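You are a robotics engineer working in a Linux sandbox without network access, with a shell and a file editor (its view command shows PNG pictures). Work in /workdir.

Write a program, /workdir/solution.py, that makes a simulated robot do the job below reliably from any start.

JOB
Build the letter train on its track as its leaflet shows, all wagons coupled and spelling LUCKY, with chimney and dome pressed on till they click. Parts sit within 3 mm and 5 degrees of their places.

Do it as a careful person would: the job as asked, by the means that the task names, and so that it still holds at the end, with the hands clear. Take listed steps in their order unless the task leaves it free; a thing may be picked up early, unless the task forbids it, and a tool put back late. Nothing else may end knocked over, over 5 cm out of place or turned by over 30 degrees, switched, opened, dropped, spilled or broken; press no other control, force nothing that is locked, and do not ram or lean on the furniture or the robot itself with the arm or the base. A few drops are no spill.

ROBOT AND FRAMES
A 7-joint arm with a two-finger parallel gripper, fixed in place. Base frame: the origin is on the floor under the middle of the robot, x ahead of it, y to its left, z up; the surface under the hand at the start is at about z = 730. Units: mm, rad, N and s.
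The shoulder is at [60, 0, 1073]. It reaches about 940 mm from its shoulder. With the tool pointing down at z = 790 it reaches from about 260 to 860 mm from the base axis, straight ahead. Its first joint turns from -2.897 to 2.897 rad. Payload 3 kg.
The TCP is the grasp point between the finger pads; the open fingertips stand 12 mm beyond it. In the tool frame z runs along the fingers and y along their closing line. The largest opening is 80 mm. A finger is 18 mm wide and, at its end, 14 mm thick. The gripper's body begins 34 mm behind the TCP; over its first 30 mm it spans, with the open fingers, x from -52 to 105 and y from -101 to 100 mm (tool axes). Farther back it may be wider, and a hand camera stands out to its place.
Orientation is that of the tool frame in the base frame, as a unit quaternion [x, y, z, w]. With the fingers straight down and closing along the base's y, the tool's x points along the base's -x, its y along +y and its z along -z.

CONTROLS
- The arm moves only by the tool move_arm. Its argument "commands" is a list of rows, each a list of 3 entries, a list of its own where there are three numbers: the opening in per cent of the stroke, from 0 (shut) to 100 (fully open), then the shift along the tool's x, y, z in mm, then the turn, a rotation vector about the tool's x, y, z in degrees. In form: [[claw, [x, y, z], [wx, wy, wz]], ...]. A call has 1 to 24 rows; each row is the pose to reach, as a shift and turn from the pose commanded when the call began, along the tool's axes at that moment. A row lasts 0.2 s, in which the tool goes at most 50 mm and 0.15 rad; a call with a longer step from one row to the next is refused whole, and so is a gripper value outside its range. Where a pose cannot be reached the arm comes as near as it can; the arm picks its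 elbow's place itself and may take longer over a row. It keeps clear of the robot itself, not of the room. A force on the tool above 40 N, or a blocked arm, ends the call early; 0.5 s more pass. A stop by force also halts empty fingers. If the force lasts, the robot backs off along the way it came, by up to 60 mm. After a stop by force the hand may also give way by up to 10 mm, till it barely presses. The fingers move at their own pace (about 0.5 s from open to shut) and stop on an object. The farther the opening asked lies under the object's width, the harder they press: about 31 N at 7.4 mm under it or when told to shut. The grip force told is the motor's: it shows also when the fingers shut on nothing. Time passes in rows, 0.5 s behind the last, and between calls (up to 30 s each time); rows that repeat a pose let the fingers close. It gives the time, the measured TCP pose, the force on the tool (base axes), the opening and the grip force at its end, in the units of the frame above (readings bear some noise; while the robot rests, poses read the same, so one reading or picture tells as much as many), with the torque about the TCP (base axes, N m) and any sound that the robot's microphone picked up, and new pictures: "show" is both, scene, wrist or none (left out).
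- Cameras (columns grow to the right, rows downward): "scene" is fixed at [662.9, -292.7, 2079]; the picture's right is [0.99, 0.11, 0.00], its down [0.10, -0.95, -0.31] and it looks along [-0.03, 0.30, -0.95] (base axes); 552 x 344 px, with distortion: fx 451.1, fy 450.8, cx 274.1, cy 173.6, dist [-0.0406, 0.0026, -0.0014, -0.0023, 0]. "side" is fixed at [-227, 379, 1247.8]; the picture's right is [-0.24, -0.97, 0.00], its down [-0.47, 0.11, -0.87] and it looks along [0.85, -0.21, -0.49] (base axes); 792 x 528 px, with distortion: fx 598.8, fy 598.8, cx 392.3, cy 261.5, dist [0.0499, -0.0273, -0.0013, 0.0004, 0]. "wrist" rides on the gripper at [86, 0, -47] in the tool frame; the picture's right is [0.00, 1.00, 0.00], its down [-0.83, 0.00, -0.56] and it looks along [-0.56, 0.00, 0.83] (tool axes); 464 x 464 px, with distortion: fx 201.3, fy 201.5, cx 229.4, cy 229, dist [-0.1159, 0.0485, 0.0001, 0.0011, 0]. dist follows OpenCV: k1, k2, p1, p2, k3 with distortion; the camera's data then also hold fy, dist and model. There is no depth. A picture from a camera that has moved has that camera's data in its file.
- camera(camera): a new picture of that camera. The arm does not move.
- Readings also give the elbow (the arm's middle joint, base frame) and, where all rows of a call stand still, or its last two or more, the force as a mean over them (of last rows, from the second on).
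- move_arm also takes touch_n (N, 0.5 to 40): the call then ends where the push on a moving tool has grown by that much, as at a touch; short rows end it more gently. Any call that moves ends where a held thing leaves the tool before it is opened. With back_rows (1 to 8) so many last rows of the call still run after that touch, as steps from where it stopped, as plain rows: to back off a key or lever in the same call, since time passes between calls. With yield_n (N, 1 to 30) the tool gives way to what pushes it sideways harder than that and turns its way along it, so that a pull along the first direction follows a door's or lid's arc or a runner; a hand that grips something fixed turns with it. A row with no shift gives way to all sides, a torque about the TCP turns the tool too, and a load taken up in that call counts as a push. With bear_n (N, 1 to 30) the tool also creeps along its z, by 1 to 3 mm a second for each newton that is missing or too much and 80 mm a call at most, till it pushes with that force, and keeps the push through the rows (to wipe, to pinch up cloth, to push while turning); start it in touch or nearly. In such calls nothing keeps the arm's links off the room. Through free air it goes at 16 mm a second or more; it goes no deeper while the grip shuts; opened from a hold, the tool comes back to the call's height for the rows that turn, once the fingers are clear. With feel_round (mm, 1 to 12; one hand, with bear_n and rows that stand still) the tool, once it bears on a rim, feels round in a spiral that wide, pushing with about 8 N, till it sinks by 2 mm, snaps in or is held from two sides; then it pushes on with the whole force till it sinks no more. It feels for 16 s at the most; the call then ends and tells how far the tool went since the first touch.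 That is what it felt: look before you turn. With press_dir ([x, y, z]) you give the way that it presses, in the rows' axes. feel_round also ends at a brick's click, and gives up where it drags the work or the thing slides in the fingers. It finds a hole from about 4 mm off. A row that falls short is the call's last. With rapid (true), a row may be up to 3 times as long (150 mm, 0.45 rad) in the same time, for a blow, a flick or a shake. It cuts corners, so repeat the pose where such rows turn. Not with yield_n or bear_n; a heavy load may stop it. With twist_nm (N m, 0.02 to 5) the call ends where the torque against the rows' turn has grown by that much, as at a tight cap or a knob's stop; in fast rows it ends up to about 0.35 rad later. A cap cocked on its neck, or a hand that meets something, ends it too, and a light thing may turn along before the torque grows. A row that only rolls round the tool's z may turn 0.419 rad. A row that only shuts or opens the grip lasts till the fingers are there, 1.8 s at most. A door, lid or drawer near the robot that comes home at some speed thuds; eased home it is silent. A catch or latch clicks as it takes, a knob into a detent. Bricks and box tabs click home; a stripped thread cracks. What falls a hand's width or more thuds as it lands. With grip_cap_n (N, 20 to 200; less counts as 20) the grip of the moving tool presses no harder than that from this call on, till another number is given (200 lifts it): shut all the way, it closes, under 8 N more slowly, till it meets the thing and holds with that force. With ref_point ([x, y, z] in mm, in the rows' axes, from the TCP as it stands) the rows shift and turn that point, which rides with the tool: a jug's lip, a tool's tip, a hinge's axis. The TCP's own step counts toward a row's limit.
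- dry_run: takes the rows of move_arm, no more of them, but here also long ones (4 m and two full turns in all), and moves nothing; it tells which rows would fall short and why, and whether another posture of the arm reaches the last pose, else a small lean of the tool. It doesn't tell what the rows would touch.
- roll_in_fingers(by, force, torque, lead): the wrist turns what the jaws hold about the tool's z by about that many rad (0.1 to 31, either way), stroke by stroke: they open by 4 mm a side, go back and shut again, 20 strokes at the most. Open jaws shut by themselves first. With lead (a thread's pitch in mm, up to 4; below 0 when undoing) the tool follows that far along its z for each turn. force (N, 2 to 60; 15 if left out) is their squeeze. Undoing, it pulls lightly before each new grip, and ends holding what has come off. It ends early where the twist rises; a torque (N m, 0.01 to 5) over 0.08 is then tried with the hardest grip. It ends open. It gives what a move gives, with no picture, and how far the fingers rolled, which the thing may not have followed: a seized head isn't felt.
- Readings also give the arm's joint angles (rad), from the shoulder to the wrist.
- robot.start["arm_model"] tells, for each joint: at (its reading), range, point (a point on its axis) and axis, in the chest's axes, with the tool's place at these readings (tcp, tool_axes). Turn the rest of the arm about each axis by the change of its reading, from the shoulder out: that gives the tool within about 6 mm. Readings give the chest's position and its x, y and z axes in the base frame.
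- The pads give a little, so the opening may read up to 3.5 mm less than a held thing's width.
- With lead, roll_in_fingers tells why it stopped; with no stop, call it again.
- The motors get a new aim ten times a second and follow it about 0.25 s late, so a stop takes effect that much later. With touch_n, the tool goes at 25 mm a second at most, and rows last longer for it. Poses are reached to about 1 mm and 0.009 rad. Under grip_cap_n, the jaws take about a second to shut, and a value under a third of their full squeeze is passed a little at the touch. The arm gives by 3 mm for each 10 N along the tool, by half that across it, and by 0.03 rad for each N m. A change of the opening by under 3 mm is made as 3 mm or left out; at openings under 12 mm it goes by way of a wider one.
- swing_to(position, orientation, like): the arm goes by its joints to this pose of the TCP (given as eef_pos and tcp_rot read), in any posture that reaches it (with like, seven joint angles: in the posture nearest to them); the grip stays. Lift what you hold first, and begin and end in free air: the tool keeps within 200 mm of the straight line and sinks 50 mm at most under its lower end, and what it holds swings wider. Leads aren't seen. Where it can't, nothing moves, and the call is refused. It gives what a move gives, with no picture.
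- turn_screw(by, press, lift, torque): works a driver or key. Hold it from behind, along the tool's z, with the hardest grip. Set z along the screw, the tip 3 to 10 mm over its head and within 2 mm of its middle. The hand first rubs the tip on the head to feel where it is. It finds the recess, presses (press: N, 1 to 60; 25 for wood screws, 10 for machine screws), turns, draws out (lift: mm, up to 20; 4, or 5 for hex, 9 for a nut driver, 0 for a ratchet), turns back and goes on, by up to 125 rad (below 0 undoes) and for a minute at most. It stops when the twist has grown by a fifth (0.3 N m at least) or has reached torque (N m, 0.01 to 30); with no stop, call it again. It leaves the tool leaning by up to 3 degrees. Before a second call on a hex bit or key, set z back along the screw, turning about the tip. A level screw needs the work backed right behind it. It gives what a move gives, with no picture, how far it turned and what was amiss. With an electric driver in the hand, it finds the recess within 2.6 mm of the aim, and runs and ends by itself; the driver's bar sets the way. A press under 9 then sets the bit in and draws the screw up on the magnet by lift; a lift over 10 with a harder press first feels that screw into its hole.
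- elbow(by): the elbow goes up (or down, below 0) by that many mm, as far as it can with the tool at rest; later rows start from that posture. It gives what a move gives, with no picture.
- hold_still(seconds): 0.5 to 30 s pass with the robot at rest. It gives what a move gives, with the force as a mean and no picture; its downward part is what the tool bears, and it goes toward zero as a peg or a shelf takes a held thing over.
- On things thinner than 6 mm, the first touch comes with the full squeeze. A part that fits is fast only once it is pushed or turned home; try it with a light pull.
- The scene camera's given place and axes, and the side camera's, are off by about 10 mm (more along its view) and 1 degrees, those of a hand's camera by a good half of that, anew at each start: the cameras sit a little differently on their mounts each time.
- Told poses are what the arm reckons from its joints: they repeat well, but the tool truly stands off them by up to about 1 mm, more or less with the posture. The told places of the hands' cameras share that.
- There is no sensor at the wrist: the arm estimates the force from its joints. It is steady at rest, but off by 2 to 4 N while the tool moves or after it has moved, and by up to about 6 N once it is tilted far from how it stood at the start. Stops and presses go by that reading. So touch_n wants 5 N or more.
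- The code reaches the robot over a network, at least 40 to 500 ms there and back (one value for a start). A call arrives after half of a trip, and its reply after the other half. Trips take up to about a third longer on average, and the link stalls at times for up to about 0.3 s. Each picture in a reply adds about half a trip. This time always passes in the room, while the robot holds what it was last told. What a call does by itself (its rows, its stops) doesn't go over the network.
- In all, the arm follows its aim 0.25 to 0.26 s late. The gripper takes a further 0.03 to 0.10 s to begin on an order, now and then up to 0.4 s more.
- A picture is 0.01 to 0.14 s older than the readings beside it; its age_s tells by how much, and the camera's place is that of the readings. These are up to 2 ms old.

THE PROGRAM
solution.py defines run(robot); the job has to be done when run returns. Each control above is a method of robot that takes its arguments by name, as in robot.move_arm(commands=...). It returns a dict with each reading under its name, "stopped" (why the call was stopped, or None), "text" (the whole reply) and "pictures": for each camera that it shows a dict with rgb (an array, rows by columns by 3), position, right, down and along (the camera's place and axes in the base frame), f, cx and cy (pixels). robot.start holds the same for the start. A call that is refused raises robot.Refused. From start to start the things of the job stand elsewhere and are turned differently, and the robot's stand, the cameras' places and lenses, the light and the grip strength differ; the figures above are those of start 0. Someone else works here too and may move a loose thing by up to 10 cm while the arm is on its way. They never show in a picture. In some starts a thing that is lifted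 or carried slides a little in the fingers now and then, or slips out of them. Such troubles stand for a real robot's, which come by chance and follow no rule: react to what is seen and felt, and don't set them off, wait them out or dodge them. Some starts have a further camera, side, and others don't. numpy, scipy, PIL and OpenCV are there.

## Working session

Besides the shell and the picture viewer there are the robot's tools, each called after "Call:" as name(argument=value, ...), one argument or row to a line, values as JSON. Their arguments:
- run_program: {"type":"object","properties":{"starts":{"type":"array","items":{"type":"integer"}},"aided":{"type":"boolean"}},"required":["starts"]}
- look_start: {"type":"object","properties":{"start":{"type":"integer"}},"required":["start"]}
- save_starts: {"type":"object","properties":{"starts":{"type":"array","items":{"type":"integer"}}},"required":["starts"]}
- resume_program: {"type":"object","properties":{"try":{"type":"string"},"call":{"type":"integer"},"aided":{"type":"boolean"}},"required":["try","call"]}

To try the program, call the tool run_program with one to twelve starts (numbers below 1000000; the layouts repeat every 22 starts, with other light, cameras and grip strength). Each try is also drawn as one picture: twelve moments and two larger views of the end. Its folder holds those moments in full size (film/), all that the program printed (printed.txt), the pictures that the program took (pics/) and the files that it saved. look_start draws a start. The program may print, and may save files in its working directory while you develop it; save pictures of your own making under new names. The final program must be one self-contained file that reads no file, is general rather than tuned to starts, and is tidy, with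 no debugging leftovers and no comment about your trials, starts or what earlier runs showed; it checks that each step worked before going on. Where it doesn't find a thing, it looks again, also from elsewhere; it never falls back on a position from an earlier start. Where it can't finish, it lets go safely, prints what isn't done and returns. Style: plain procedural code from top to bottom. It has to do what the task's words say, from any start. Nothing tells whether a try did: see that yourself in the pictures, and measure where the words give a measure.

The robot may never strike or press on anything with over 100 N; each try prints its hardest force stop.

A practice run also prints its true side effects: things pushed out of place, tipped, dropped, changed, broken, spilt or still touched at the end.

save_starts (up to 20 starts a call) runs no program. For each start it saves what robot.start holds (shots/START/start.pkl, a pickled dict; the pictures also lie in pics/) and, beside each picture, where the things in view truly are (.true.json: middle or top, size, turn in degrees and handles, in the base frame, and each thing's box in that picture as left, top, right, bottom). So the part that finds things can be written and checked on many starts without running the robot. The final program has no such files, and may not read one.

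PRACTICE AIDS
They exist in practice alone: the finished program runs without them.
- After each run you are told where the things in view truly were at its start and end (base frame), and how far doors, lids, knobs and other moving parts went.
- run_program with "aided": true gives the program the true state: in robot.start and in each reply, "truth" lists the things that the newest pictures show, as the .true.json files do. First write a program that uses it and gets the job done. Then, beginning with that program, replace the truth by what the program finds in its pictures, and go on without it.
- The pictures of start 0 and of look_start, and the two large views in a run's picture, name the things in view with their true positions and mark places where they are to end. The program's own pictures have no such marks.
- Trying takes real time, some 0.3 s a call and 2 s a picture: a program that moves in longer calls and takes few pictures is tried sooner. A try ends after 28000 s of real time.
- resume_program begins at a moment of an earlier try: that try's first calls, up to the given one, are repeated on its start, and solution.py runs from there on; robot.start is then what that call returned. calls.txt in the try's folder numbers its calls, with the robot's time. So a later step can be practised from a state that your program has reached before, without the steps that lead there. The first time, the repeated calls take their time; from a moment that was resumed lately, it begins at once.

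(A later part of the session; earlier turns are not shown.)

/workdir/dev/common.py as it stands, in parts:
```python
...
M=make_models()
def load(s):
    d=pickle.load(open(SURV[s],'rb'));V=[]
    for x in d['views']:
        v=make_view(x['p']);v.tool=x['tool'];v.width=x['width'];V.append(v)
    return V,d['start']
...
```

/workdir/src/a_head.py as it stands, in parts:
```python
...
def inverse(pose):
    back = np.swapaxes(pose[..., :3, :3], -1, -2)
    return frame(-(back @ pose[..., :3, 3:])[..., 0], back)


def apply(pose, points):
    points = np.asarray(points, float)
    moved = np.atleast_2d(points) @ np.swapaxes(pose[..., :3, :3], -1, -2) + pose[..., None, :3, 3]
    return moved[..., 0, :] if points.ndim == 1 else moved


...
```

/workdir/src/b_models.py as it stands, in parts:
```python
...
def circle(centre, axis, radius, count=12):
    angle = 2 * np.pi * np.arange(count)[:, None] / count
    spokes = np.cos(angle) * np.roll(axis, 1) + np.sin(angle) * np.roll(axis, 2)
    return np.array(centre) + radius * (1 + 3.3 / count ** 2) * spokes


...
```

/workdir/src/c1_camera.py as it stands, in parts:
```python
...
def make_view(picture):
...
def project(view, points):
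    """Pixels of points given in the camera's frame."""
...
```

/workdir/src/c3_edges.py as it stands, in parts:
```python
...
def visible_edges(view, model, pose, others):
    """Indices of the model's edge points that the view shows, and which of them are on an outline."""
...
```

View /workdir/runs/009_start0/film.png

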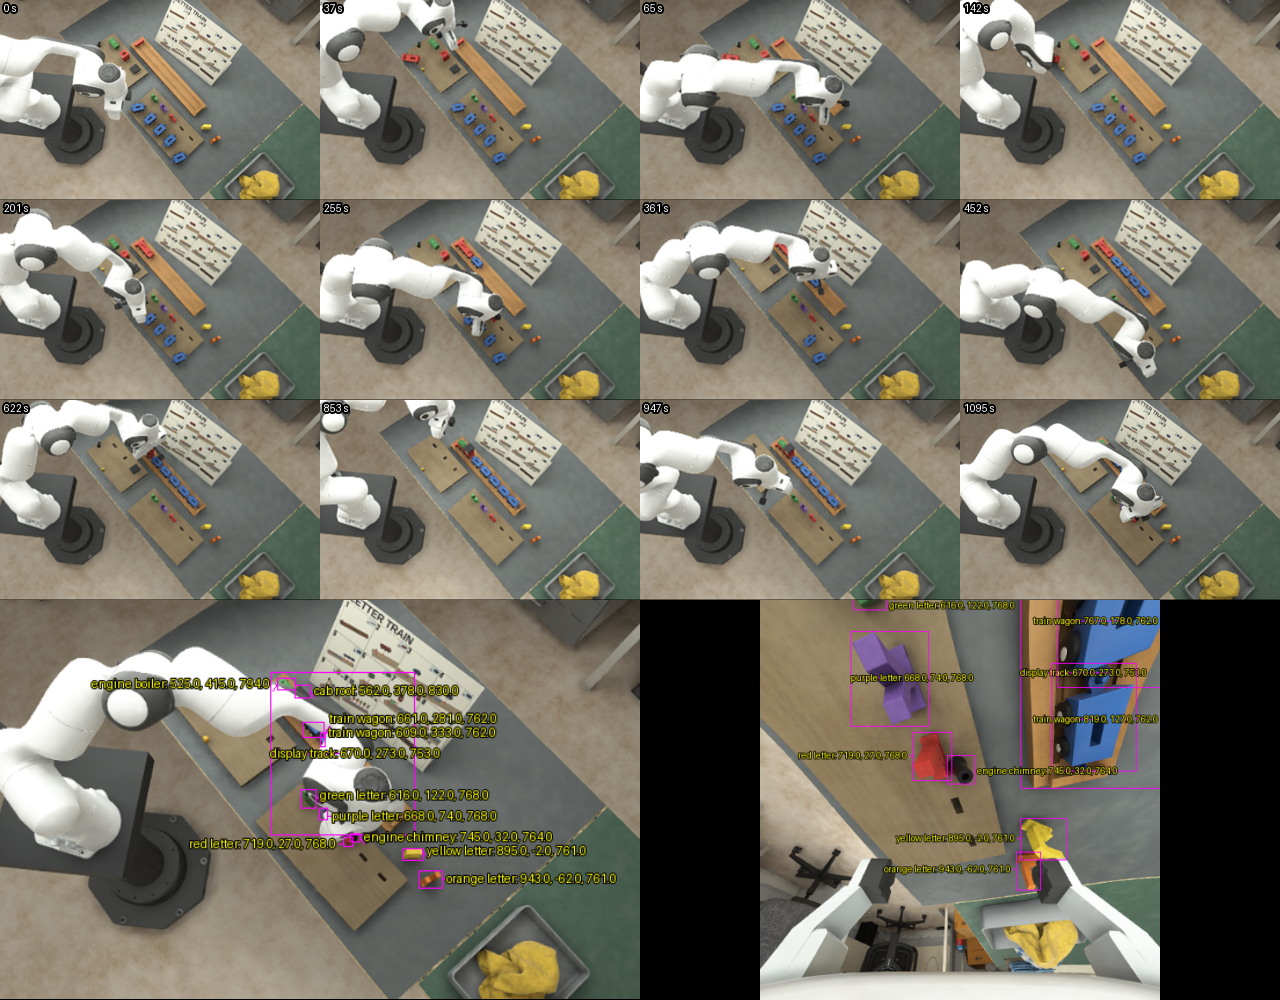

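```bash
cd /workdir && awk '/== boiler/{f=1} f' runs/009_start0/log.txt | cut -c1-170 | tail -n +18 | head -230
```

```text
      refit boiler pic71x1 m136 p0.46 s0.35 e0.62 [-0.32 -0.31  0.28] [-0.   0.2  0.1]
    in hand True [ 0.23 -0.3   0.25] [0.  0.2 0.1]
    refit chassis pic71x1 m552 p0.82 s0.71 e0.89 [-0.52 -0.27 -0.11] [-0.1 -0.2 -0.1]
    settle 4 [ 0.13 -0.22  0.06] 0.51
    #241 t528 move_arm z798.0 F[-0.9  1.6  4.1] w32.5  
   -> True [-0.15 -0.03  0.25] [-0.   0.3 -0.1]
  let_go #241
  check #243
    refit chassis pic73x2 m393 p0.81 s0.49 e0.77 [ 0.46 -0.27  0.26] [-0.3  0.3 -0.1]
    refit boiler pic73x2 m223 p0.97 s0.30 e0.66 [0.66 0.25 0.17] [ 0.5 -0.1 -0. ]
   -> [0.32 0.82] [-0.09  0.3   0.06] [ 0.8 -0.1 -0. ]
== done
== cab #248 t539 real 549
  examine cab #248
    travel True [1.  0.2] q [ 0.77  0.31 -0.    2.37 -0.08  0.46  1.63] now [ 1.59  0.44 -0.76  2.34  0.54  0.54  1.2 ]
    refit cab pic76x3 m464 p1.00 s0.74 e1.04 [-0.6  -0.11  0.43] [-0.3  0.1  0.1]
   -> True [429.3 348.8 767.8] up [0. 0. 1.] [-0.6  -0.11  0.43] [  -0.1   -0.5 -179.9]
  plan cab cost 2.0 y[ 0. -1.  0.] z[ 0.  0. -1.] at[-3.   0.  39.9] w37.7 o47 lean 0 q[ 0.75  0.44 -0.    2.35 -0.01  0.35  1.55] places 1 1.5s
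  pick #255
    refit cab pic77x1 m416 p1.00 s0.65 e1.06 [-0.06 -0.15  0.05] [-0.2 -0.1 -0.2]
    settle 0 [0.15 0.16 0.53] 0.31
    #259 t565 move_arm z785.9 F[0.9 0.6 2.7] w46.5  
    settle 2 [ 0.01 -0.26 -0.51] 0.44
   -> True width 38.0 for 37.7
    refit cab pic78x1 m348 p1.00 s0.68 e0.90 [-0.43 -0.27  0.06] [-0.1  0.3  0.2]
    refit cab pic78x1 m347 p1.00 s0.68 e0.89 [-0.45 -0.26  0.05] [-0.1  0.2  0.2]
  in hand True [ 0.26 -0.2   0.07] [0.1 0.3 0.2]
  place chassis [31.  0. 28.] up[-0.  0.  1.] lean 0 q[0.64 0.61 0.   1.9  0.   0.64 1.43]
  lower #264
      refit cab pic79x1 m193 p0.98 s0.29 e0.87 [-0.11  0.41  0.01] [0.1 0.  0.1]
      refit cab pic79x1 m208 p0.98 s0.29 e0.95 [0.22 0.39 0.14] [ 0.1 -1.   0.1]
    in hand True [0.45 0.31 0.1 ] [-0.1 -1.   0.1]
    refit chassis pic79x1 m19 p-0.89 s0.06 e0.79 [-0.18 -0.   -0.12] [ 0.1 -0.  -0.2]
   -> False [ 0.67  0.24 23.87] [ 0.2 -1.3 -0.1]
    refit cab pic80x1 m206 p0.97 s0.29 e0.94 [ 0.06 -0.08  0.  ] [-0.  0.  0.]
    refit cab pic80x1 m206 p0.97 s0.29 e0.94 [ 0.07 -0.09  0.  ] [-0.1  0.   0. ]
  in hand True [-0.06 -0.05  0.  ] [0. 0. 0.]
  place chassis [31.  0. 28.] up[-0.  0.  1.] lean 0 q[0.64 0.61 0.   1.9  0.   0.64 1.43]
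  set_down_anywhere #267
    #269 t583 move_arm z797.0 F[ 0.3 -1.4  1.6] w38.0 stopped in row 11: the force on the tool changed by as much as was asked; the commanded pose now lies on the row's l
    let_go #269
  examine cab #271
    refit cab pic83x3 m499 p1.00 s0.83 e1.00 [ 0.45  0.05 -0.38] [-0.4  1.7 -0.3]
   -> True [414.  320.3 777.9] up [-0.  0.  1.] [ 0.45  0.05 -0.38] [-0.4  1.7 -0.3]
  plan cab cost 1.5 y[0. 1. 0.] z[ 0.  0. -1.] at[ 0.   0.  21.9] w37.7 o47 lean 0 q[ 0.74  0.41 -0.    2.44 -0.01  0.29 -1.61] places 1 0.8s
  pick #278
    refit cab pic84x1 m473 p1.00 s0.81 e1.08 [ 0.05 -0.13  0.1 ] [-0.2 -0.2  0.1]
    settle 0 [-0.25 -0.28  0.15] 0.43
    #282 t612 move_arm z778.6 F[ 0.2  2.1 -0.3] w47.1  
    settle 0 [ 0.2  -0.1  -0.39] 0.22
   -> True width 38.0 for 37.7
    refit cab pic85x1 m273 p1.00 s0.61 e1.06 [ 0.12 -0.03 -0.  ] [0.  0.5 0.1]
    refit cab pic85x1 m274 p1.00 s0.61 e1.06 [ 0.16  0.   -0.1 ] [0.1 0.7 0.2]
  in hand True [0.31 0.04 0.  ] [ 0.  -0.5  0.1]
  place chassis [31.  0. 28.] up[-0.  0.  1.] lean 0 q[ 0.64  0.65  0.    1.89  0.    0.61 -1.71]
  lower #285
      refit cab pic86x1 m144 p1.00 s0.24 e0.99 [-0.28  0.6  -0.33] [ 0.1  0.3 -0.1]
      refit cab pic86x1 m145 p1.00 s0.24 e0.99 [-0.27  0.61 -0.38] [ 0.1  0.4 -0.1]
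    in hand True [-0.15 -0.56 -0.32] [ 0.1 -0.3 -0.1]
    refit chassis pic86x1 m285 p0.88 s0.31 e0.90 [ 0.12 -0.25  0.41] [0.2 0.4 0.3]
    settle 4 [-0.51  0.44  0.12] 0.27
    #293 t628 move_arm z798.0 F[-0.3  0.5  2.5] w38.0  
   -> True [-0.79  0.22  0.32] [ 0.1  0.1 -0.1]
  let_go #293
  check #295
    refit chassis pic88x2 m134 p0.66 s0.19 e0.60 [ 0.36 -0.32 -0.04] [-1.  -0.6  0.2]
    refit cab pic88x2 m274 p0.98 s0.27 e0.96 [ 1.01 -0.32  0.15] [-0.3  0.5  0.3]
   -> [0.34 1.13] [-0.27 -0.12  0.17] [  0.2  -1.8 179.9]
== done
== roof #300 t640 real 659
  examine roof #300
    refit roof pic91x3 m271 p0.90 s0.97 e0.86 [ 0.2  -0.39  0.52] [-0.2 -0.5 -0. ]
   -> True [492.3 284.9 749.5] up [ 0.01 -0.    1.  ] [ 0.2  -0.39  0.52] [-0.2 -0.5 -0. ]
  plan roof cost 2.4 y[1. 0. 0.] z[ 0.  0. -1.] at[ 0.   0.  15.3] w41.8 o51 lean 0 q[ 0.58  0.52 -0.    2.3  -0.02  0.33 -0.18] places 1 1.0s
  pick #306
    refit roof pic92x1 m276 p0.93 s0.85 e1.01 [0.2  0.34 0.08] [-0.2  0.4 -0. ]
    settle 0 [ 0.41 -0.12  0.32] 0.37
    #310 t662 move_arm z762.1 F[0.6 0.9 0.3] w51.0  
    settle 0 [-0.18  0.13 -0.48] 0.42
   -> True width 41.1 for 41.8
    refit roof pic93x1 m202 p0.96 s0.67 e0.91 [-0.11 -0.11  0.01] [-0.3 -0.2  0.1]
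    refit roof pic93x1 m202 p0.96 s0.67 e0.91 [-0.07 -0.12  0.  ] [-0.3 -0.3  0.2]
  in hand True [0.02 0.16 0.01] [0.2 0.3 0.1]
  place cab [-0.  0. 52.] up[ 0. -0.  1.] lean 0 q[ 0.64  0.55  0.    1.91  0.    0.68 -0.14]
  lower #313
      refit roof pic94x1 m165 p0.85 s0.49 e0.94 [-0.28  0.   -0.41] [ 0.  -0.1  0.2]
      refit roof pic94x1 m164 p0.85 s0.49 e0.94 [-0.22 -0.02 -0.44] [ 0.  -0.2  0.4]
    in hand True [ 0.01  0.3  -0.41] [ 0.1 -0.   0.2]
    refit cab pic94x1 m176 p1.00 s0.16 e0.89 [-0.4   0.84  0.49] [0.9 0.3 0.3]
    settle 4 [ 0.28 -0.15 -0.08] 0.29
    #321 t678 move_arm z843.5 F[ 1.9 -1.   1.2] w41.1  
   -> True [ 0.18  0.08 -0.18] [-0.1  0.1  0.3]
  let_go #321
  check #323
    refit cab pic96x2 m61 p0.99 s0.03 e0.78 [ 0.47 -0.42 -2.05] [-0.2 -0.4 -0.2]
    refit roof pic96x2 m135 p0.51 s0.27 e0.89 [ 0.09  0.07 -0.19] [-1.  -0.  -0.4]
   -> [1.74 1.  ] [0.18 0.42 1.68] [-0.9  0.4  0.1]
== done
== chimney #328 t690 real 709
  examine chimney #328
    travel True [0.7 0.5] q [ 1.08  0.31 -0.    2.5  -0.1   0.33  1.7 ] now [ 2.    0.48 -0.8   2.46  0.74  0.45  1.1 ]
    refit chimney pic99x3 m100 p0.91 s0.86 e0.73 [0.54 0.61 0.49] [-0.3  0.2 -1.4]
   -> True [272.6 413.9 756.1] up [ 0.52 -0.84  0.14] [0.54 0.61 0.49] [  0.    0.5 132.5]
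  plan chimney cost 7.3 y[0. 1. 0.] z[-0.87  0.   -0.5 ] at[ 9.1  0.  12.8] w14.8 o26 lean 21 q[ 1.2   0.47  0.02  2.36  1.85  0.15 -2.24] places 1 0.3s
  pick #334
    refit chimney pic100x1 m100 p0.93 s0.66 e0.93 [0.06 0.23 1.  ] [-0.2  0.1 -0. ]
    settle 1 [ 0.45  0.07 -0.08] 0.39
    #339 t716 move_arm z764.8 F[ 0.3 -0.3 -0.6] w26.5  
    settle 0 [ 0.24 -0.13  0.04] 0.51
   -> True width 13.8 for 14.8
    refit chimney pic101x1 m41 p0.98 s0.33 e0.96 [-0.32  0.21  0.25] [-0.1 -0.  -0.1]
    refit chimney pic101x1 m40 p0.98 s0.33 e0.96 [-0.84  0.08  0.22] [-0.4  1.  -0.5]
  in hand True [-0.38 -0.22 -0.16] [ 0.   0.  -0.1]
  place boiler [-19.   0.  41.] up[0. 0. 1.] lean 59 q[ 0.99  1.09 -0.02  1.08 -0.64  1.8  -0.62]
  lower #342
      refit chimney pic102x1 m18 p0.27 s0.01 e0.86 [-0.08 -0.26  0.17] [0.1 0.2 0. ]
      refit chimney pic102x1 m18 p0.26 s0.01 e0.86 [-0.49 -0.04  0.19] [0.6 1.1 0. ]
    in hand True [-0.12  0.28  0.04] [ 0.  -0.2  0.1]
    refit boiler pic102x1 m65 p-1.00 s0.00 e0.62 [ 0.21 -0.27  0.06] [-0.   0.4  0.7]
   -> False [-0.66 -0.63 18.42] [ 0.2 -0.1 -0.1]
    refit chimney pic103x1 m17 p0.31 s0.01 e0.84 [-0.05 -0.04  0.06] [ 0.   0.1 -0. ]
    refit chimney pic103x1 m17 p0.30 s0.01 e0.84 [-0.5   0.04  0.02] [ 0.2  1.  -0.2]
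  in hand True [-0.04  0.04 -0.  ] [ 0.  -0.1  0. ]
  place boiler [-19.   0.  41.] up[0. 0. 1.] lean 59 q[ 0.99  1.09 -0.02  1.08 -0.64  1.8  -0.62]
  set_down_anywhere #345
    #347 t734 move_arm z760.6 F[-1.5  0.8  6.1] w13.8  
    let_go #347
  examine chimney #349
    travel True [0.7 0.2] q [ 1.02  0.29 -0.    2.51 -0.1   0.34  1.64] now [ 1.99  0.47 -0.84  2.46  0.74  0.47  1.04]
    refit chimney pic106x3 m101 p0.86 s0.85 e0.77 [-0.29 -0.36 -0.98] [ 0.  -0.2  1.3]
   -> True [295.6 398.7 761.4] up [ 0. -0.  1.] [-0.29 -0.37 -0.97] [-0.1 -0.2 69. ]
  plan chimney cost 2.4 y[0. 1. 0.] z[ 0.  0. -1.] at[ 0.   0.  13.5] w14.8 o30 lean 0 q[ 1.04  0.44  0.    2.48  0.    0.22 -1.6 ] places 1 0.2s
  pick #357
    refit chimney pic107x1 m106 p0.72 s0.78 e0.88 [0.01 0.33 0.4 ] [-0.2 -0.5  0. ]
    settle 4 [-0.51  0.31 -0.3 ] 0.53
    #366 t776 move_arm z761.5 F[ 0.7 -0.1 -0.2] w29.9  
    settle 1 [ 0.24 -0.06 -0.2 ] 0.39
   -> True width 15.1 for 14.8
    refit chimney pic108x1 m74 p0.91 s0.71 e0.75 [-0.32  0.18  0.1 ] [ 0.1 -0.3  0.1]
    refit chimney pic108x1 m75 p0.91 s0.71 e0.76 [-0.41  0.18  0.14] [ 0.1 -0.3  0.7]
  in hand True [-0.39 -0.16  0.1 ] [0.1 0.3 0.1]
  place boiler [-19.   0.  41.] up[-0.  0.  1.] lean 0 q[ 0.76  0.56  0.    1.94  0.    0.63 -1.51]
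  lower #370
      refit chimney pic109x1 m56 p0.55 s0.65 e0.76 [0.26 0.1  0.25] [ 0.1  0.3 -0. ]
      refit chimney pic109x1 m57 p0.55 s0.65 e0.76 [0.33 0.12 0.23] [0.1 0.3 0. ]
    in hand True [ 0.32 -0.08  0.25] [ 0.1 -0.3 -0. ]
    refit boiler pic109x1 m83 p1.00 s0.12 e0.55 [ 0.75 -0.66  0.04] [-0.3  0.   0.7]
    settle 4 [-0.13  1.06  0.68] 0.39
    #378 t793 move_arm z829.0 F[ 1.  -0.8 -0.6] w14.8  
   -> True [-0.03 -0.1  -0.82] [-0.1  0.1  0.1]
  let_go #378
  press_home #380
    settle 1 [-0.27 -0.12 -0.07] 0.12
    #384 t804 move_arm z852.9 F[1.  0.5 1.7] w14.3  
   -> False
  check #399
    refit boiler pic111x2 m138 p0.88 s0.09 e0.70 [-0.3   0.32  0.15] [ 0.8 -0.1  0.2]
    refit chimney pic111x2 m-52 p-1.00 s0.46 e0.17 [ 0.32 -1.11  0.98] [-2.5 -1.9  0.7]
   -> None [0.37 0.39 2.55] [ -0.1   1.2 174.7]
  examine chimney #404
    travel True [0.6 0.3] q [ 0.75  0.47 -0.    1.94 -0.05  0.73  1.57] now [ 1.54  0.69 -0.86  1.9   0.64  0.86  1.14]
    refit chimney pic114x3 m-45 p-1.00 s0.30 e0.15 [-0.75 -1.04  0.61] [-3.5  2.2 -4.8]
   -> False
  look_for #411
    travel True [0.9 0.6] q [ 0.88  0.32 -0.    2.1  -0.05  0.71  1.18] now [ 1.72  0.47 -0.87  2.09  0.48  0.77  0.83]
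    refit chassis pic117x3 m190 p0.68 s0.27 e0.60 [-0.16  0.5  -0.91] [0.8 0.4 0. ]
    refit cab pic117x3 m91 p0.98 s0.05 e0.83 [ 0.24 -0.24  0.23] [-0.5 -0.1 -0. ]
    refit L pic117x3 None 
    refit boiler pic117x3 m198 p0.95 s0.22 e0.68 [ 0.13 -0.38 -0.22] [-1.5  0.2 -0.1]
    refit K pic117x3 m302 p0.85 s0.57 e0.74 [ 0.9   0.38 -0.45] [ 0.  -0.   0.3]
    refit wagon pic117x3 m-30 p-0.35 s0.02 e0.21 [-0.11  3.97  1.8 ] [-2.2 10.1  3.7]
    refit wagon pic117x3 m45 p0.56 s0.12 e0.48 [-2.77  3.93  2.78] [ 1.7 -1.1  1.4]
    refit wagon pic117x3 m460 p0.85 s0.64 e0.80 [ 0.07  0.64 -1.01] [0.3 0.  0.1]
    refit wagon pic117x3 m386 p0.86 s0.68 e0.77 [-0.3   0.38 -0.57] [-0.  -0.3  0.1]
    refit wagon pic117x3 m-67 p-0.83 s0.08 e0.03 [-1.07 -0.43 -3.04] [-4.3 -5.7  2.2]
    refit Y pic117x3 m31 p-1.00 s0.00 e1.04 [-0.21  0.56  0.39] [ 2.7  1.  -2. ]
    refit C pic117x3 None 
    refit dome pic117x3 m39 p0.62 s0.50 e0.76 [-0.6  -0.1   0.11] [2.  2.  6.5]
    refit U pic117x3 None 
    refit roof pic117x3 m110 p0.19 s0.26 e0.84 [ 0.33 -0.41 -0.09] [-0.  -0.1 -0.1]
    search chimney None 
    travel True [1.4 0.4] q [ 0.77  0.36 -0.    2.03 -0.05  0.74  1.33] now [ 1.62  0.57 -0.9   1.99  0.55  0.85  0.95]
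    refit chassis pic120x3 m168 p0.52 s0.24 e0.61 [-0.31  1.45 -0.85] [3.4 0.4 0.4]
    refit cab pic120x3 m101 p1.00 s0.06 e0.85 [ 0.05 -0.22  0.45] [-0.5  0.2  0. ]
    refit L pic120x3 None 
    refit boiler pic120x3 m177 p0.98 s0.16 e0.70 [ 0.22 -0.4  -0.12] [-1.3  0.1 -0.1]
    refit K pic120x3 m435 p0.84 s0.88 e0.83 [ 0.25  0.43 -0.42] [-0.   0.4 -0.1]
    refit wagon pic120x3 m139 p0.75 s0.11 e0.97 [ 1.46  0.05 -1.09] [ 0.3 -0.2  0.6]
    refit wagon pic120x3 m508 p0.89 s0.66 e0.84 [ 0.11  0.35 -0.32] [ 0.2 -0.1  0. ]
    refit wagon pic120x3 m431 p0.87 s0.71 e0.82 [ 0.06  0.51 -0.78] [0.3 0.  0.1]
    refit wagon pic120x3 m342 p0.84 s0.63 e0.77 [-0.4   0.4  -0.51] [ 0.1 -0.   0.3]
    refit wagon pic120x3 m278 p0.74 s0.30 e1.03 [-2.23 -0.24  0.69] [ 0.2 -0.7 -0. ]
    refit Y pic120x3 m367 p0.80 s0.68 e0.83 [-1.46  0.49 -0.98] [-0.3  0.1  0.2]
    refit C pic120x3 m-15 p-0.93 s0.16 e0.37 [-0.19 -4.32  0.5 ] [-6.8 -0.6 -1.9]
    refit dome pic120x3 m53 p0.28 s0.69 e0.93 [ 0.14  0.11 -0.28] [3.3 0.3 4.9]
    refit U pic120x3 m97 p-0.81 s0.16 e0.70 [-2.11  2.71 -0.13] [3.7 2.  8.9]
    refit roof pic120x3 m132 p0.34 s0.20 e0.89 [ 0.03 -0.18 -0.19] [-0.2 -0.3 -0. ]
    search chimney m3 p0.58 s0.18 e0.32 (array([589., 330., 785.]), array([ 0.42, -0.9 ,  0.09]))
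    examine chimney #423
      refit chimney pic123x3 m-40 p-0.53 s0.21 e0.12 [ 0.31 -1.18 -0.03] [-3.8 -0.1 -8.3]
     -> False
    refit chassis pic126x3 m193 p0.59 s0.20 e0.65 [-0.74  0.27 -0.36] [0.6 0.7 0.1]
    refit cab pic126x3 m113 p0.95 s0.12 e0.84 [0.29 0.02 0.24] [ 0.1  0.3 -0.2]
    refit L pic126x3 m-15 p0.33 s0.05 e0.28 [3.29 0.06 4.03] [  1.4 -11.7   1.2]
    refit boiler pic126x3 m201 p0.98 s0.16 e0.70 [-0.47 -0.18  0.1 ] [-0.3  0.4 -0.3]
    refit K pic126x3 m-0 p0.23 s0.09 e0.33 [-2.16  1.92  1.46] [ 2.1  0.4 -0.6]
    refit wagon pic126x3 m212 p0.39 s0.18 e0.84 [-2.29 -0.61 -0.51] [1.  0.4 2.8]
    refit wagon pic126x3 m228 p0.56 s0.24 e0.83 [-2.95 -1.29 -0.06] [0.8 0.5 2.8]
    refit wagon pic126x3 m287 p0.74 s0.41 e0.82 [-3.61 -2.49  0.36] [0.1 0.3 1.9]
    refit wagon pic126x3 m280 p0.82 s0.44 e0.83 [-0.75  0.13 -0.22] [ 0.1 -0.3 -0.2]
    refit wagon pic126x3 m262 p0.55 s0.33 e0.89 [-0.61 -0.55 -0.76] [ 0.7 -0.2  1.6]
    refit Y pic126x3 m-50 p-1.00 s0.01 e0.16 [-2.7  -0.24  4.8 ] [-0.2 13.  -5.3]
    refit C pic126x3 m87 p0.24 s0.30 e0.47 [-0.75 -0.85 -0.13] [ 1.1  3.8 -1.6]
    refit dome pic126x3 m49 p0.65 s0.73 e0.80 [-0.1  -0.23  0.12] [-1.7  0.  -2. ]
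    refit U pic126x3 m210 p0.26 s0.32 e0.69 [-5.41  3.61 -1.04] [ 3.  3. 19.]
    refit roof pic126x3 m174 p0.30 s0.23 e0.96 [ 0.22 -0.09 -0.22] [ 0.1 -0.3  0.1]
    search chimney m13 p1.00 s1.00 e0.14 (array([151., 194., 706.]), array([ 0.63, -0.52,  0.58]))
    travel True [0.6 0.3] q [ 1.06  0.82  0.    1.25  0.    1.11 -3.13] now [ 0.56  1.    0.81  1.2  -0.7   1.25 -2.83]
    refit chassis pic129x3 m106 p0.52 s0.15 e0.58 [ 0.79 -0.16 -1.51] [-0.9 -1.8  0.2]
    refit cab pic129x3 m193 p0.95 s0.10 e0.92 [-0.39 -0.76 -0.28] [-0.8  0.8  0.8]
    refit L pic129x3 m-0 p-0.31 s0.01 e0.00 [0. 0. 0.] [0. 0. 0.]
    refit boiler pic129x3 m162 p0.97 s0.11 e0.68 [-0.57 -0.31 -0.56] [-1.   0.2  0.1]
    refit K pic129x3 m245 p0.99 s0.38 e0.82 [ 1.54  0.08 -1.34] [-0.3 -0.3  0.4]
    refit wagon pic129x3 m52 p-0.52 s0.01 e1.08 [-0.39 -0.32 -1.71] [-0.3  0.4 -0.8]
    refit wagon pic129x3 m303 p0.53 s0.10 e0.90 [ 3.5   0.19 -2.37] [-0.7 -0.2  0.8]
    refit wagon pic129x3 m206 p0.56 s0.19 e0.87 [ 2.63  0.54 -2.37] [ 0.2 -0.4  1.1]
    refit wagon pic129x3 m203 p0.42 s0.22 e0.77 [ 2.1  -0.04 -2.07] [ 0.3 -0.5  0. ]
    refit wagon pic129x3 m-0 p0.00 s0.00 e0.00 [0. 0. 0.] [0. 0. 0.]
    refit Y pic129x3 m158 p0.99 s0.29 e0.75 [-1.14  0.02 -1.62] [ 1.9  1.  -0.1]
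    refit C pic129x3 None 
```

```bash
cd /workdir && cat dev/common.py; ls runs/009_start0/pics | grep png | sed -n '100,120p' | tr '\n' ' '; sed -n 370,400p runs/009_start0/calls.txt | cut -c1-260; sed -n '/== chimney/,$p' runs/009_start1/log.txt | grep -v "refit [^cb]\|refit cab\|refit cha\|travel" | cut -c1-150 | head -70
```

```text
import sys,pickle,glob,time,os,json
SRC='/workdir/src/'
for _f in sorted(glob.glob(SRC+'[a-z]*.py')): exec(compile(open(_f).read(),_f,'exec'),globals())
sys.path.insert(0,'/workdir/dev');from mont import mont
np.set_printoptions(suppress=True,linewidth=200,precision=2)
NAMES={'display track':'track','engine chassis':'chassis','engine boiler':'boiler','engine cab':'cab','cab roof':'roof','train wagon':'wagon','red letter':'L','orange letter':'U','yellow letter':'C','green letter':'K','purple letter':'Y','engine chimney':'chimney'}
SURV={int(f.split('start')[1].split('/')[0]):f for f in sorted(glob.glob('/workdir/runs/00[78]_*/survey.pkl'))}
SURV=dict(sorted(SURV.items()))
M=make_models()
def load(s):
    d=pickle.load(open(SURV[s],'rb'));V=[]
    for x in d['views']:
        v=make_view(x['p']);v.tool=x['tool'];v.width=x['width'];V.append(v)
    return V,d['start']
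def true_pose(t):
    m=M[NAMES[t['name']]];R=turn(Z,t['yaw']);return frame(np.array(t['centre'])-R@m.middle,R)
COL=np.array([(128,128,128),(40,90,130),(90,160,220),(255,255,150),(0,0,0),(0,0,255),(0,128,255),(0,230,255),(0,170,0),(255,80,0),(180,0,140),(255,255,255),(255,0,255)],np.uint8)
def canvas(lo,hi,n=900):
    im=np.full((n,n,3),255,np.uint8);lo=np.array(lo,float);hi=np.array(hi,float)
    f=lambda p:(((np.asarray(p)-lo)/(hi-lo)*(1,-1)+(0,1))*n).astype(int)
    for g in np.arange(-3,3,.5):
        x,y=f((g,g));cv2.line(im,(int(x),0),(int(x),n),(220,220,220));cv2.line(im,(0,int(y)),(n,int(y)),(220,220,220));cv2.putText(im,str(g),(int(x),n-5),0,.4,(0,0,0));cv2.putText(im,str(g),(0,int(y)),0,.4,(0,0,0))
    def put(P,c):
        for p in f(P): cv2.circle(im,(int(p[0]),int(p[1])),1,[int(a) for a in c],-1)
    return im,put
374_wrist.png 376_wrist.png 378_wrist.png 380_wrist.png 386_wrist.png 388_wrist.png 389_wrist.png 397_wrist.png 399_wrist.png 402_wrist.png 405_wrist.png 416_wrist.png 418_wrist.png 449_wrist.png 451_wrist.png 453_wrist.png 455_wrist.png 458_wrist.png 461_wrist.png 463_wrist.png 465_wrist.png 370 780.7 s camera
371 784.2 s move_arm
372 784.5 s camera
373 786.2 s move_arm
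374 787.3 s move_arm
375 788.4 s move_arm
376 789.4 s move_arm
377 790.5 s move_arm
378 792.8 s move_arm
379 794.0 s move_arm
380 796.1 s move_arm
381 797.9 s move_arm
382 799.1 s move_arm
383 800.2 s move_arm
384 803.6 s move_arm
385 804.7 s move_arm
386 805.7 s move_arm
387 806.8 s move_arm
388 807.9 s move_arm
389 808.9 s move_arm
390 810.0 s move_arm
391 811.0 s move_arm
392 812.1 s move_arm
393 813.1 s move_arm
394 814.2 s move_arm
395 815.2 s move_arm
396 816.3 s move_arm
397 817.3 s move_arm
398 818.5 s move_arm
399 821.1 s move_arm
400 825.5 s move_arm
== chimney #592 t1166 real 1161
  examine chimney #592
    refit chimney pic176x3 m82 p0.98 s0.97 e0.53 [-0.19  0.53  0.27] [ 0.3  0.  -2.8]
   -> True [275.5 607.3 739.2] up [-0.67  0.73  0.14] [-0.19  0.53  0.27] [ 0.3  0.  -2.8]
  plan chimney cost 12.9 y[0. 1. 0.] z[ 0.97  0.   -0.26] at[-8.3  0.  10.5] w14.8 o25 lean 7 q[ 1.24  0.81 -0.    1.73 -0.13  0.7  -0.69] places 79 1
  pick #598
    refit chimney pic177x1 m99 p1.00 s1.03 e0.59 [ 0.76 -0.74  0.78] [-0.7 -0.2  0.1]
    settle 0 [-0.26 -0.04  0.37] 0.54
    #603 t1191 move_arm z746.3 F[ 0.3 -0.2 -0.6] w25.4  
    settle 4 [ 0.36 -0.75 -0.56] 0.33
   -> True width 13.8 for 14.8
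    refit chimney pic178x1 m46 p1.00 s0.58 e0.49 [-0.55  0.45  0.27] [-0.  -0.2  0.1]
    refit chimney pic178x1 m48 p1.00 s0.58 e0.51 [-1.4   0.47 -0.26] [0.  1.1 1. ]
  in hand True [ 1.81 -0.15 -2.67] [-0.   8.8  1.3]
  place engine board [-121.  -70.   24.] up[-1.   0.   0.1] lean 17 q[ 1.23  0.63 -0.    2.   -0.18  0.8  -0.3 ]
  lower #610
      refit chimney pic179x1 m47 p1.00 s0.62 e0.48 [0.5  0.4  0.07] [ 0.5 -0.5  0.1]
      refit chimney pic179x1 m49 p1.00 s0.62 e0.50 [1.04 0.63 0.29] [ 1.2 -1.5  0.9]
    in hand True [ 0.12 -0.31 -0.4 ] [ 0.3  0.5 -0.4]
    settle 0 [ 0.08 -0.13  0.01] 0.57
    #614 t1205 move_arm z765.8 F[ 0.5 -0.4  2.2] w13.8  
   -> True [ 0.35 -0.46  0.17] [0.  0.2 0.2]
  let_go #614
  examine chimney #616
    refit chimney pic182x3 m16 p0.59 s0.93 e0.21 [-2.06  0.3  -0.38] [1.4 4.5 1.1]
   -> True [261.  505.6 756.2] up [ 0.88 -0.45  0.14] [-1.1   0.09 -4.57] [   2.9   -0.  -153. ]
  plan chimney cost 6.5 y[0. 1. 0.] z[ 0.5   0.   -0.87] at[-9.3  0.  12.6] w14.8 o29 lean 51 q[ 1.31  0.98 -0.01  1.41 -0.29  1.62 -0.26] places 1 0.
  pick #624
    refit chimney pic183x1 m75 p0.62 s0.83 e0.66 [-0.68  0.28  0.33] [-0.5 -0.5 -0.1]
    settle 1 [-0.01  0.42 -0.2 ] 0.29
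    #629 t1236 move_arm z765.0 F[1.3 0.1 2.3] w28.6  
    settle 4 [-0.04  0.64  0.02] 0.3
   -> True width 13.8 for 14.8
    refit chimney pic184x1 m51 p0.96 s0.60 e0.58 [-0.81  0.68  0.56] [-0.1  1.5  0.1]
    refit chimney pic184x1 m53 p0.92 s0.63 e0.62 [-1.8   0.72  0.38] [0.1 3.7 0.9]
  in hand True [-0.02 -0.69  0.95] [-0.1 -1.5  0.2]
  place boiler [-19.  -0.  41.] up[0. 0. 1.] lean 30 q[ 1.04  0.8  -0.03  1.59 -0.79  0.56  1.57]
  lower #636
      refit chimney pic185x1 m63 p0.98 s0.59 e0.77 [-0.12 -0.29  0.05] [ 0.   0.5 -0. ]
      refit chimney pic185x1 m64 p0.98 s0.59 e0.77 [-0.2  -0.3   0.03] [-0.   0.7 -0.1]
    in hand True [0.05 0.29 0.12] [ 0.  -0.5 -0. ]
    refit boiler pic185x1 m180 p0.58 s0.29 e0.61 [-0.11  0.11  0.44] [ 0.8 -0.1 -0.2]
    settle 4 [ 0.07  0.12 -0.06] 0.44
    #644 t1257 move_arm z834.4 F[0.6 0.9 3. ] w13.8 stopped in row 6: the force on the tool changed by as much as was asked; the commanded pose now li
      refit chimney pic186x1 m64 p0.98 s0.60 e0.78 [0.06 0.19 0.39] [0.2 0.1 0. ]
      refit chimney pic186x1 m64 p0.98 s0.60 e0.78 [0.05 0.2  0.4 ] [0.2 0.2 0.1]
    in hand True [ 0.28 -0.16  0.3 ] [ 0.2 -0.1 -0.1]
    refit boiler pic186x1 m171 p0.58 s0.31 e0.61 [-0.11  0.46 -0.09] [ 0.2 -0.2 -0.2]
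    settle 0 [-0.09  0.17  0.17] 0.54
    #648 t1262 move_arm z834.2 F[0.2 0.2 3.1] w13.8 stopped in row 6: the force on the tool changed by as much as was asked; the commanded pose now li
      refit chimney pic187x1 m65 p0.98 s0.59 e0.80 [0.14 0.11 0.22] [ 0.1 -0.2  0. ]
      refit chimney pic187x1 m66 p0.98 s0.60 e0.80 [0.23 0.12 0.25] [ 0.1 -0.3  0.3]
    in hand True [ 0.19 -0.09  0.11] [ 0.1  0.2 -0. ]
    refit boiler pic187x1 m167 p0.59 s0.31 e0.60 [0.03 0.07 0.29] [0.1 0.  0. ]
    settle 4 [ 0.13 -0.03 -0.18] 0.42
    #656 t1271 move_arm z834.4 F[ 0.5 -0.5  4. ] w13.8 stopped in row 6: the force on the tool changed by as much as was asked; the commanded pose now
      refit chimney pic188x1 m65 p0.98 s0.59 e0.79 [ 0.1  -0.02 -0.38] [-0.1  0.2  0. ]
      refit chimney pic188x1 m65 p0.98 s0.59 e0.79 [ 0.11 -0.02 -0.38] [-0.1  0.2 -0. ]
    in hand True [-0.06  0.   -0.36] [-0.1 -0.2  0. ]
    refit boiler pic188x1 m178 p0.56 s0.31 e0.63 [-0.13  0.1  -0.15] [-0.1  0.1 -0.1]
    settle 4 [-0.89  0.78  0.06] 0.25
    #664 t1280 move_arm z834.3 F[-1.  -0.8  3.9] w13.8 stopped in row 6: the force on the tool changed by as much as was asked; the commanded pose now
      refit chimney pic189x1 m63 p0.98 s0.59 e0.76 [ 0.16 -0.27  0.1 ] [ 0.1 -0.  -0.1]
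      refit chimney pic189x1 m63 p0.98 s0.59 e0.75 [ 0.23 -0.27  0.12] [ 0.1 -0.1 -0.6]
    in hand True [ 0.17  0.27 -0.  ] [ 0.   0.  -0.1]
    refit boiler pic189x1 m172 p0.54 s0.30 e0.63 [ 0.03 -0.38  0.11] [ 0.2 -0.  -0.1]
    settle 3 [-0.03 -0.    0.04] 0.21
    #671 t1288 move_arm z834.5 F[-0.7  0.2  3.2] w13.8 stopped in row 6: the force on the tool changed by as much as was asked; the commanded pose now
      refit chimney pic190x1 m66 p0.98 s0.60 e0.81 [0.16 0.28 0.19] [-0.1  0.1  0.1]
      refit chimney pic190x1 m65 p0.98 s0.60 e0.77 [0.21 0.3  0.21] [-0.   0.1  0.7]
```

```bash
cd /workdir && cat dev/mont.py; cat > dev/pv.py <<'E'
# usage: pv.py RUNDIR n1 n2 ... [-o overlay] [-z zoom crop]  -> /tmp/v.png ; n = picture number as in log
import sys,glob,pickle,os,json
import numpy as np,cv2
run=sys.argv[1]; ns=[int(a) for a in sys.argv[2:] if a.isdigit()]
run=run if os.path.isdir(run) else glob.glob(f'/workdir/runs/{run}*')[0]
fs=sorted([f for f in glob.glob(run+'/pics/*_wrist.png') if not os.path.basename(f).startswith('000_')],key=lambda f:int(os.path.basename(f).split('_')[0]))
ov='-o' in sys.argv
if ov:
    exec(open('/workdir/dev/common.py').read()); shots={s['n']:s for s in pickle.load(open(run+'/shots.pkl','rb'))}
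ims=[]
for n in ns:
    im=cv2.imread(fs[n-1]);k=3 if '-z' in sys.argv else 1
    im=cv2.resize(im,None,fx=k,fy=k,interpolation=cv2.INTER_CUBIC)
    if ov:
        j=json.load(open(fs[n-1][:-3]+'json'));j['rgb']=cv2.imread(fs[n-1])[...,::-1];v=make_view(j);s=shots[n];v.pose=s['told']@s['mount'];v.hidden=np.zeros((464,464),bool)
        T=[Bag(model=M[a],pose=p) for a,p in s['things'] if p is not None and a]
        for t in T:
            idx,_=visible_edges(v,t.model,t.pose,[o for o in T if o is not t])
            for p in project(v,apply(inverse(v.pose)@t.pose,t.model.edges.points[idx])): cv2.circle(im,tuple(((p+.5)*k-.5).round().astype(int).tolist()),0 if k==1 else 1,(255,255,0),-1)
    if k==3: im=im[165*3:375*3,125*3:335*3]
    cv2.putText(im,str(n),(5,20),0,.7,(255,255,255),2);ims.append(im)
c=min(len(ims),2 if '-z' in sys.argv else 3)
while len(ims)%c: ims.append(ims[0]*0)
cv2.imwrite('/tmp/v.png',np.vstack([np.hstack(ims[i:i+c]) for i in range(0,len(ims),c)]))
E
python dev/pv.py 009_start0 102 109 110 111 112 113
```

```text
import sys,cv2,numpy as np
def mont(files,out,cols=2,scale=2,crop=None):
    ims=[]
    for f in files:
        im=cv2.imread(f) if isinstance(f,str) else f
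        if crop: im=im[crop[1]:crop[3],crop[0]:crop[2]]
        ims.append(cv2.resize(im,None,fx=scale,fy=scale,interpolation=cv2.INTER_CUBIC))
    h=max(i.shape[0] for i in ims);w=max(i.shape[1] for i in ims)
    ims=[np.pad(i,((0,h-i.shape[0]),(0,w-i.shape[1]),(0,0))) for i in ims]
    while len(ims)%cols: ims.append(ims[0]*0)
    cv2.imwrite(out,np.vstack([np.hstack(ims[i:i+cols]) for i in range(0,len(ims),cols)]))
if __name__=='__main__':
    crop=None if sys.argv[4]=='-' else [int(x) for x in sys.argv[4].split(',')]
    mont(sys.argv[5:],sys.argv[1],int(sys.argv[2]),float(sys.argv[3]),crop)
```

View /tmp/v.png

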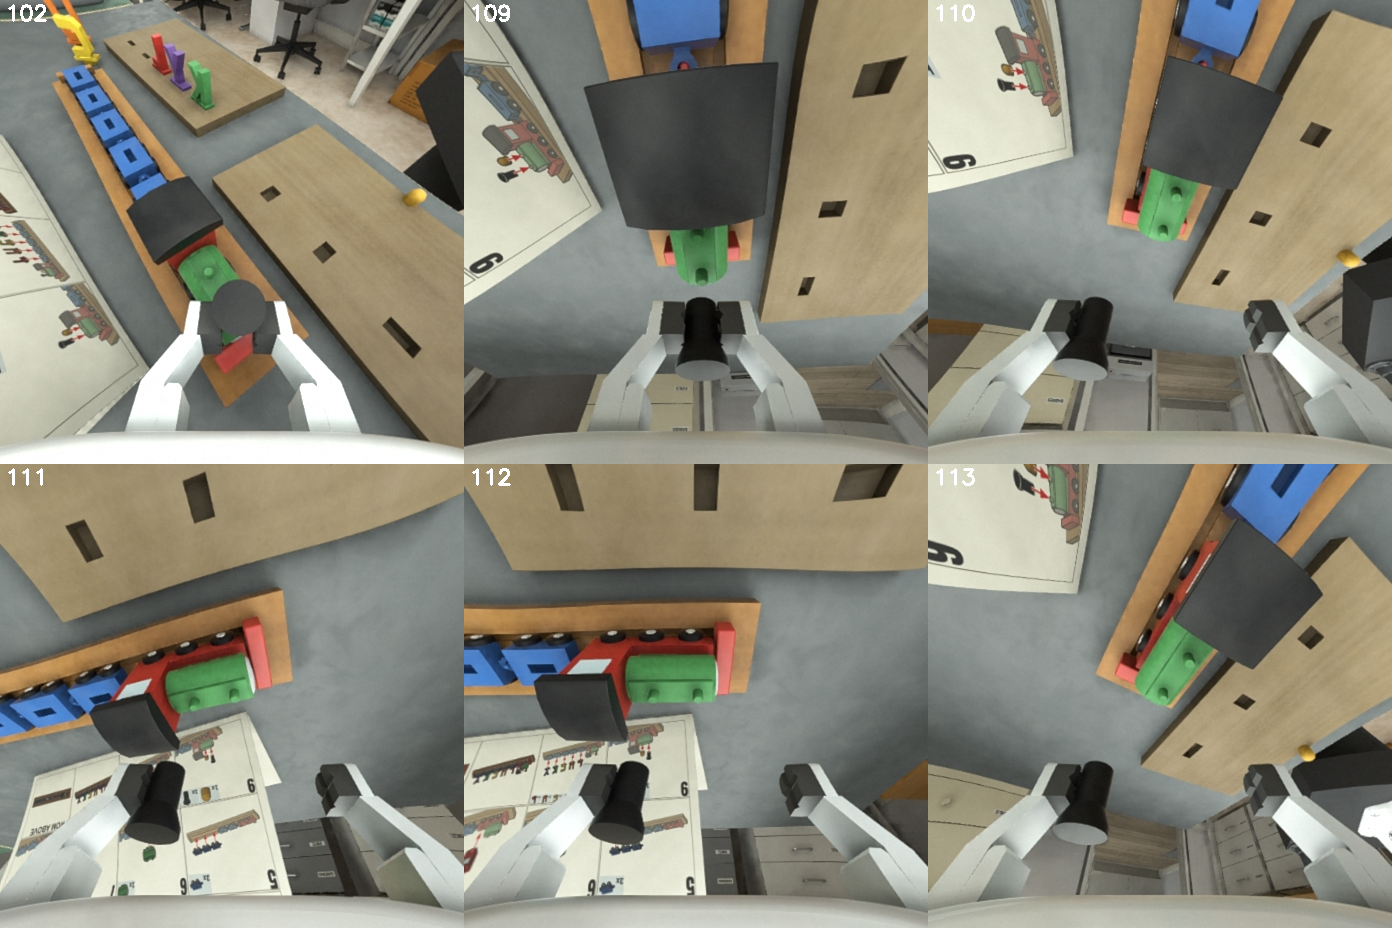

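```bash
cd /workdir && sed -n '/== chimney/,$p' runs/009_start1/log.txt | grep -v "refit [^cb]\|refit cab\|refit cha\|travel\|settle" | cut -c1-130 | tail -n +66 | grep -v "refit" | head -90; echo; grep -c . runs/009_start1/log.txt; grep "==\|-> \[" runs/009_start1/log.txt | head -40
```

```text
  in hand True [ 0.02  0.12 -0.06] [-0.  -0.1  0. ]
  place boiler [-19.  -0.  41.] up[-0.  0.  1.] lean 31 q[ 1.02  0.79 -0.03  1.64 -0.86  0.44  1.49]
  lower #677
    in hand True [-0.17 -0.14  0.06] [ 0.3 -0.4 -0.1]
    #683 t1303 move_arm z834.3 F[-0.7  0.3  2.5] w13.8 stopped in row 6: the force on the tool changed by as much as was asked; th
    in hand True [-0.26  0.4  -0.08] [ 0.1 -0.4 -0.1]
    #687 t1308 move_arm z833.8 F[ 0.6 -0.1  1.5] w13.8 stopped in row 6: the force on the tool changed by as much as was asked; th
    in hand True [-0.14 -0.21 -0.15] [-0.  -0.   0.1]
    #695 t1316 move_arm z829.6 F[0.3 0.  2.9] w13.8  
   -> True [ 0.99  0.24 -0.15] [-0.   0.1  0.2]
  let_go #695
  press_home #697
    #704 t1332 move_arm z856.4 F[-0.8  0.   1.5] w0.0 stopped in row 14: the force on the tool changed by as much as was asked; th
    #707 t1335 move_arm z856.2 F[-1.3 -0.6  6. ] w0.0  
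    #708 t1336 move_arm z856.1 F[ 0.7 -0.6  7.3] w0.0  
    #709 t1337 move_arm z856.1 F[0.1 0.6 8.4] w0.0  
    #710 t1338 move_arm z856.0 F[-1.6 -0.4 10.1] w0.0  
    #711 t1339 move_arm z855.9 F[-1.  -0.3 11.4] w0.0  
    #712 t1340 move_arm z855.9 F[-1.1 -0.6 12.9] w0.0  
    #713 t1340 move_arm z855.8 F[-1.5 -0.9 14.6] w0.0  
    #714 t1341 move_arm z854.8 F[-1.9 -1.3 13.9] w0.0  
    #715 t1342 move_arm z854.9 F[-1.8 -0.3 15.9] w0.0  
    #716 t1343 move_arm z854.8 F[-2.  -1.4 17.7] w0.0  
    #717 t1344 move_arm z854.7 F[-2.6 -1.  19.4] w0.0  
    #718 t1345 move_arm z854.7 F[-2.9 -0.7 20.9] w0.0  
   -> False
  check #719
   -> None [-0.34  0.07  3.66] [ 0.3  0.  60.1]
  examine chimney #724
   -> True [481.2 618.5 829.4] up [ 0.01 -0.01  1.  ] [ 0.17 -0.21 -2.49] [-0.7  0.5  3.9]
  plan chimney cost 1.9 y[0. 1. 0.] z[ 0.  0. -1.] at[ 0.   0.  13.5] w14.8 o30 lean 0 q[ 0.97  0.93 -0.    1.28 -0.01  0.94 -1.29
  pick #731
   -> False width 79.9 for 14.8
  examine chimney #734
   -> True [481.5 618.3 828.9] up [-0. -0.  1.] [ 0.07 -0.28 -0.51] [ 0.3  0.4 -1.8]
  plan chimney cost 2.0 y[0. 1. 0.] z[ 0.  0. -1.] at[ 0.   0.  13.5] w14.8 o30 lean 0 q[ 0.97  0.93 -0.    1.27 -0.    0.94 -1.38
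  pick #742
   -> False width 79.9 for 14.8
  examine chimney #744
   -> True [481.6 618.6 828.8] up [-0.  0.  1.] [ 0.26  0.3  -0.13] [ 0.2 -0.   1.1]
  plan chimney cost 2.3 y[0. 1. 0.] z[ 0.  0. -1.] at[ 0.   0.  13.5] w14.8 o30 lean 0 q[ 0.97  0.93  0.    1.28  0.    0.94 -1.36
  pick #751
   -> False width 79.9 for 14.8
  examine chimney #753
   -> True [481.4 618.3 829. ] up [ 0. -0.  1.] [-0.32 -0.2   0.26] [-0.1 -0.  74.9]
  plan chimney cost 2.3 y[0. 1. 0.] z[ 0.  0. -1.] at[ 0.   0.  13.5] w14.8 o30 lean 0 q[ 0.97  0.93 -0.    1.28 -0.    0.93  1.65
  pick #760
   -> False width 79.9 for 14.8
  examine chimney #763
   -> True [481.5 618.3 828.8] up [-0.  0.  1.] [-0.03 -0.11 -0.21] [0.2 0.1 2. ]
  plan chimney cost 2.3 y[0. 1. 0.] z[ 0.  0. -1.] at[ 0.   0.  13.5] w14.8 o30 lean 0 q[ 0.97  0.93  0.    1.27  0.    0.94 -1.22
  pick #769
   -> False width 79.9 for 14.8
  examine chimney #771
   -> True [481.6 618.3 829.1] up [-0.  0.  1.] [ 0.02 -0.1   0.25] [-0.1  0.  -1.2]
  plan chimney cost 2.2 y[0. 1. 0.] z[ 0.  0. -1.] at[ 0.   0.  13.5] w14.8 o30 lean 0 q[ 0.97  0.93  0.    1.27  0.    0.94 -1.23
  pick #778
   -> False width 79.9 for 14.8
  examine chimney #780
   -> True [481.4 618.3 828.8] up [-0.  0.  1.] [ 0.03  0.23 -0.24] [ 0.   0.  -0.6]
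  plan chimney cost 2.3 y[0. 1. 0.] z[ 0.  0. -1.] at[ 0.   0.  13.5] w14.8 o30 lean 0 q[ 0.97  0.93  0.    1.27  0.    0.94 -1.48
  pick #787
   -> False width 79.9 for 14.8
  examine chimney #789
   -> True [481.5 618.4 828.8] up [0. 0. 1.] [ 0.14 -0.17 -0.04] [-0.1 -0.1 -2.1]
  plan chimney cost 1.8 y[0. 1. 0.] z[ 0.  0. -1.] at[ 0.   0.  13.5] w14.8 o30 lean 0 q[ 0.97  0.93  0.    1.28  0.    0.94 -1.38
  pick #796
   -> False width 79.9 for 14.8
== FAILED
END t1540 real 1535 cpu 131

790
== chassis #30 t68 real 94
   -> [1.66 0.63] [-1.51  0.07 -0.67] [0.5 0.2 0.3]
== done
== wagon #83 t203 real 216
   -> [1.05 0.23] [-0.85 -0.3  -0.54] [-0.2  0.1  0. ]
== done
== wagon #116 t263 real 279
   -> [1.37 0.4 ] [-1.22  0.06 -0.62] [ 0.1 -0.  -0.4]
== done
== wagon #163 t352 real 362
   -> [2.83 0.29] [-2.72 -0.4  -0.67] [-0.  -0.1  0.3]
   -> [1.16 0.15] [-0.7   0.14 -0.91] [-0.   0.1  0.1]
== done
== wagon #383 t786 real 784
   -> [1.39 0.12] [-1.3  -0.08 -0.5 ] [-0.  -0.   0.1]
== done
== wagon #466 t937 real 939
   -> [1.74 0.35] [-1.64  0.14 -0.55] [ 0.2 -0.1  0.2]
== done
== boiler #495 t995 real 993
   -> [0.35 0.5 ] [ 0.03 -0.07  0.34] [ 0.   0.4 -0.3]
== done
== cab #529 t1050 real 1050
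   -> [1.04 1.02] [ 0.13 -0.86  0.57] [  0.6  -1.5 179.9]
== done
== roof #557 t1102 real 1101
   -> [0.74 0.68] [ 0.03 -0.48  0.56] [  0.8   0.6 179.9]
== done
== chimney #592 t1166 real 1161
== FAILED
```

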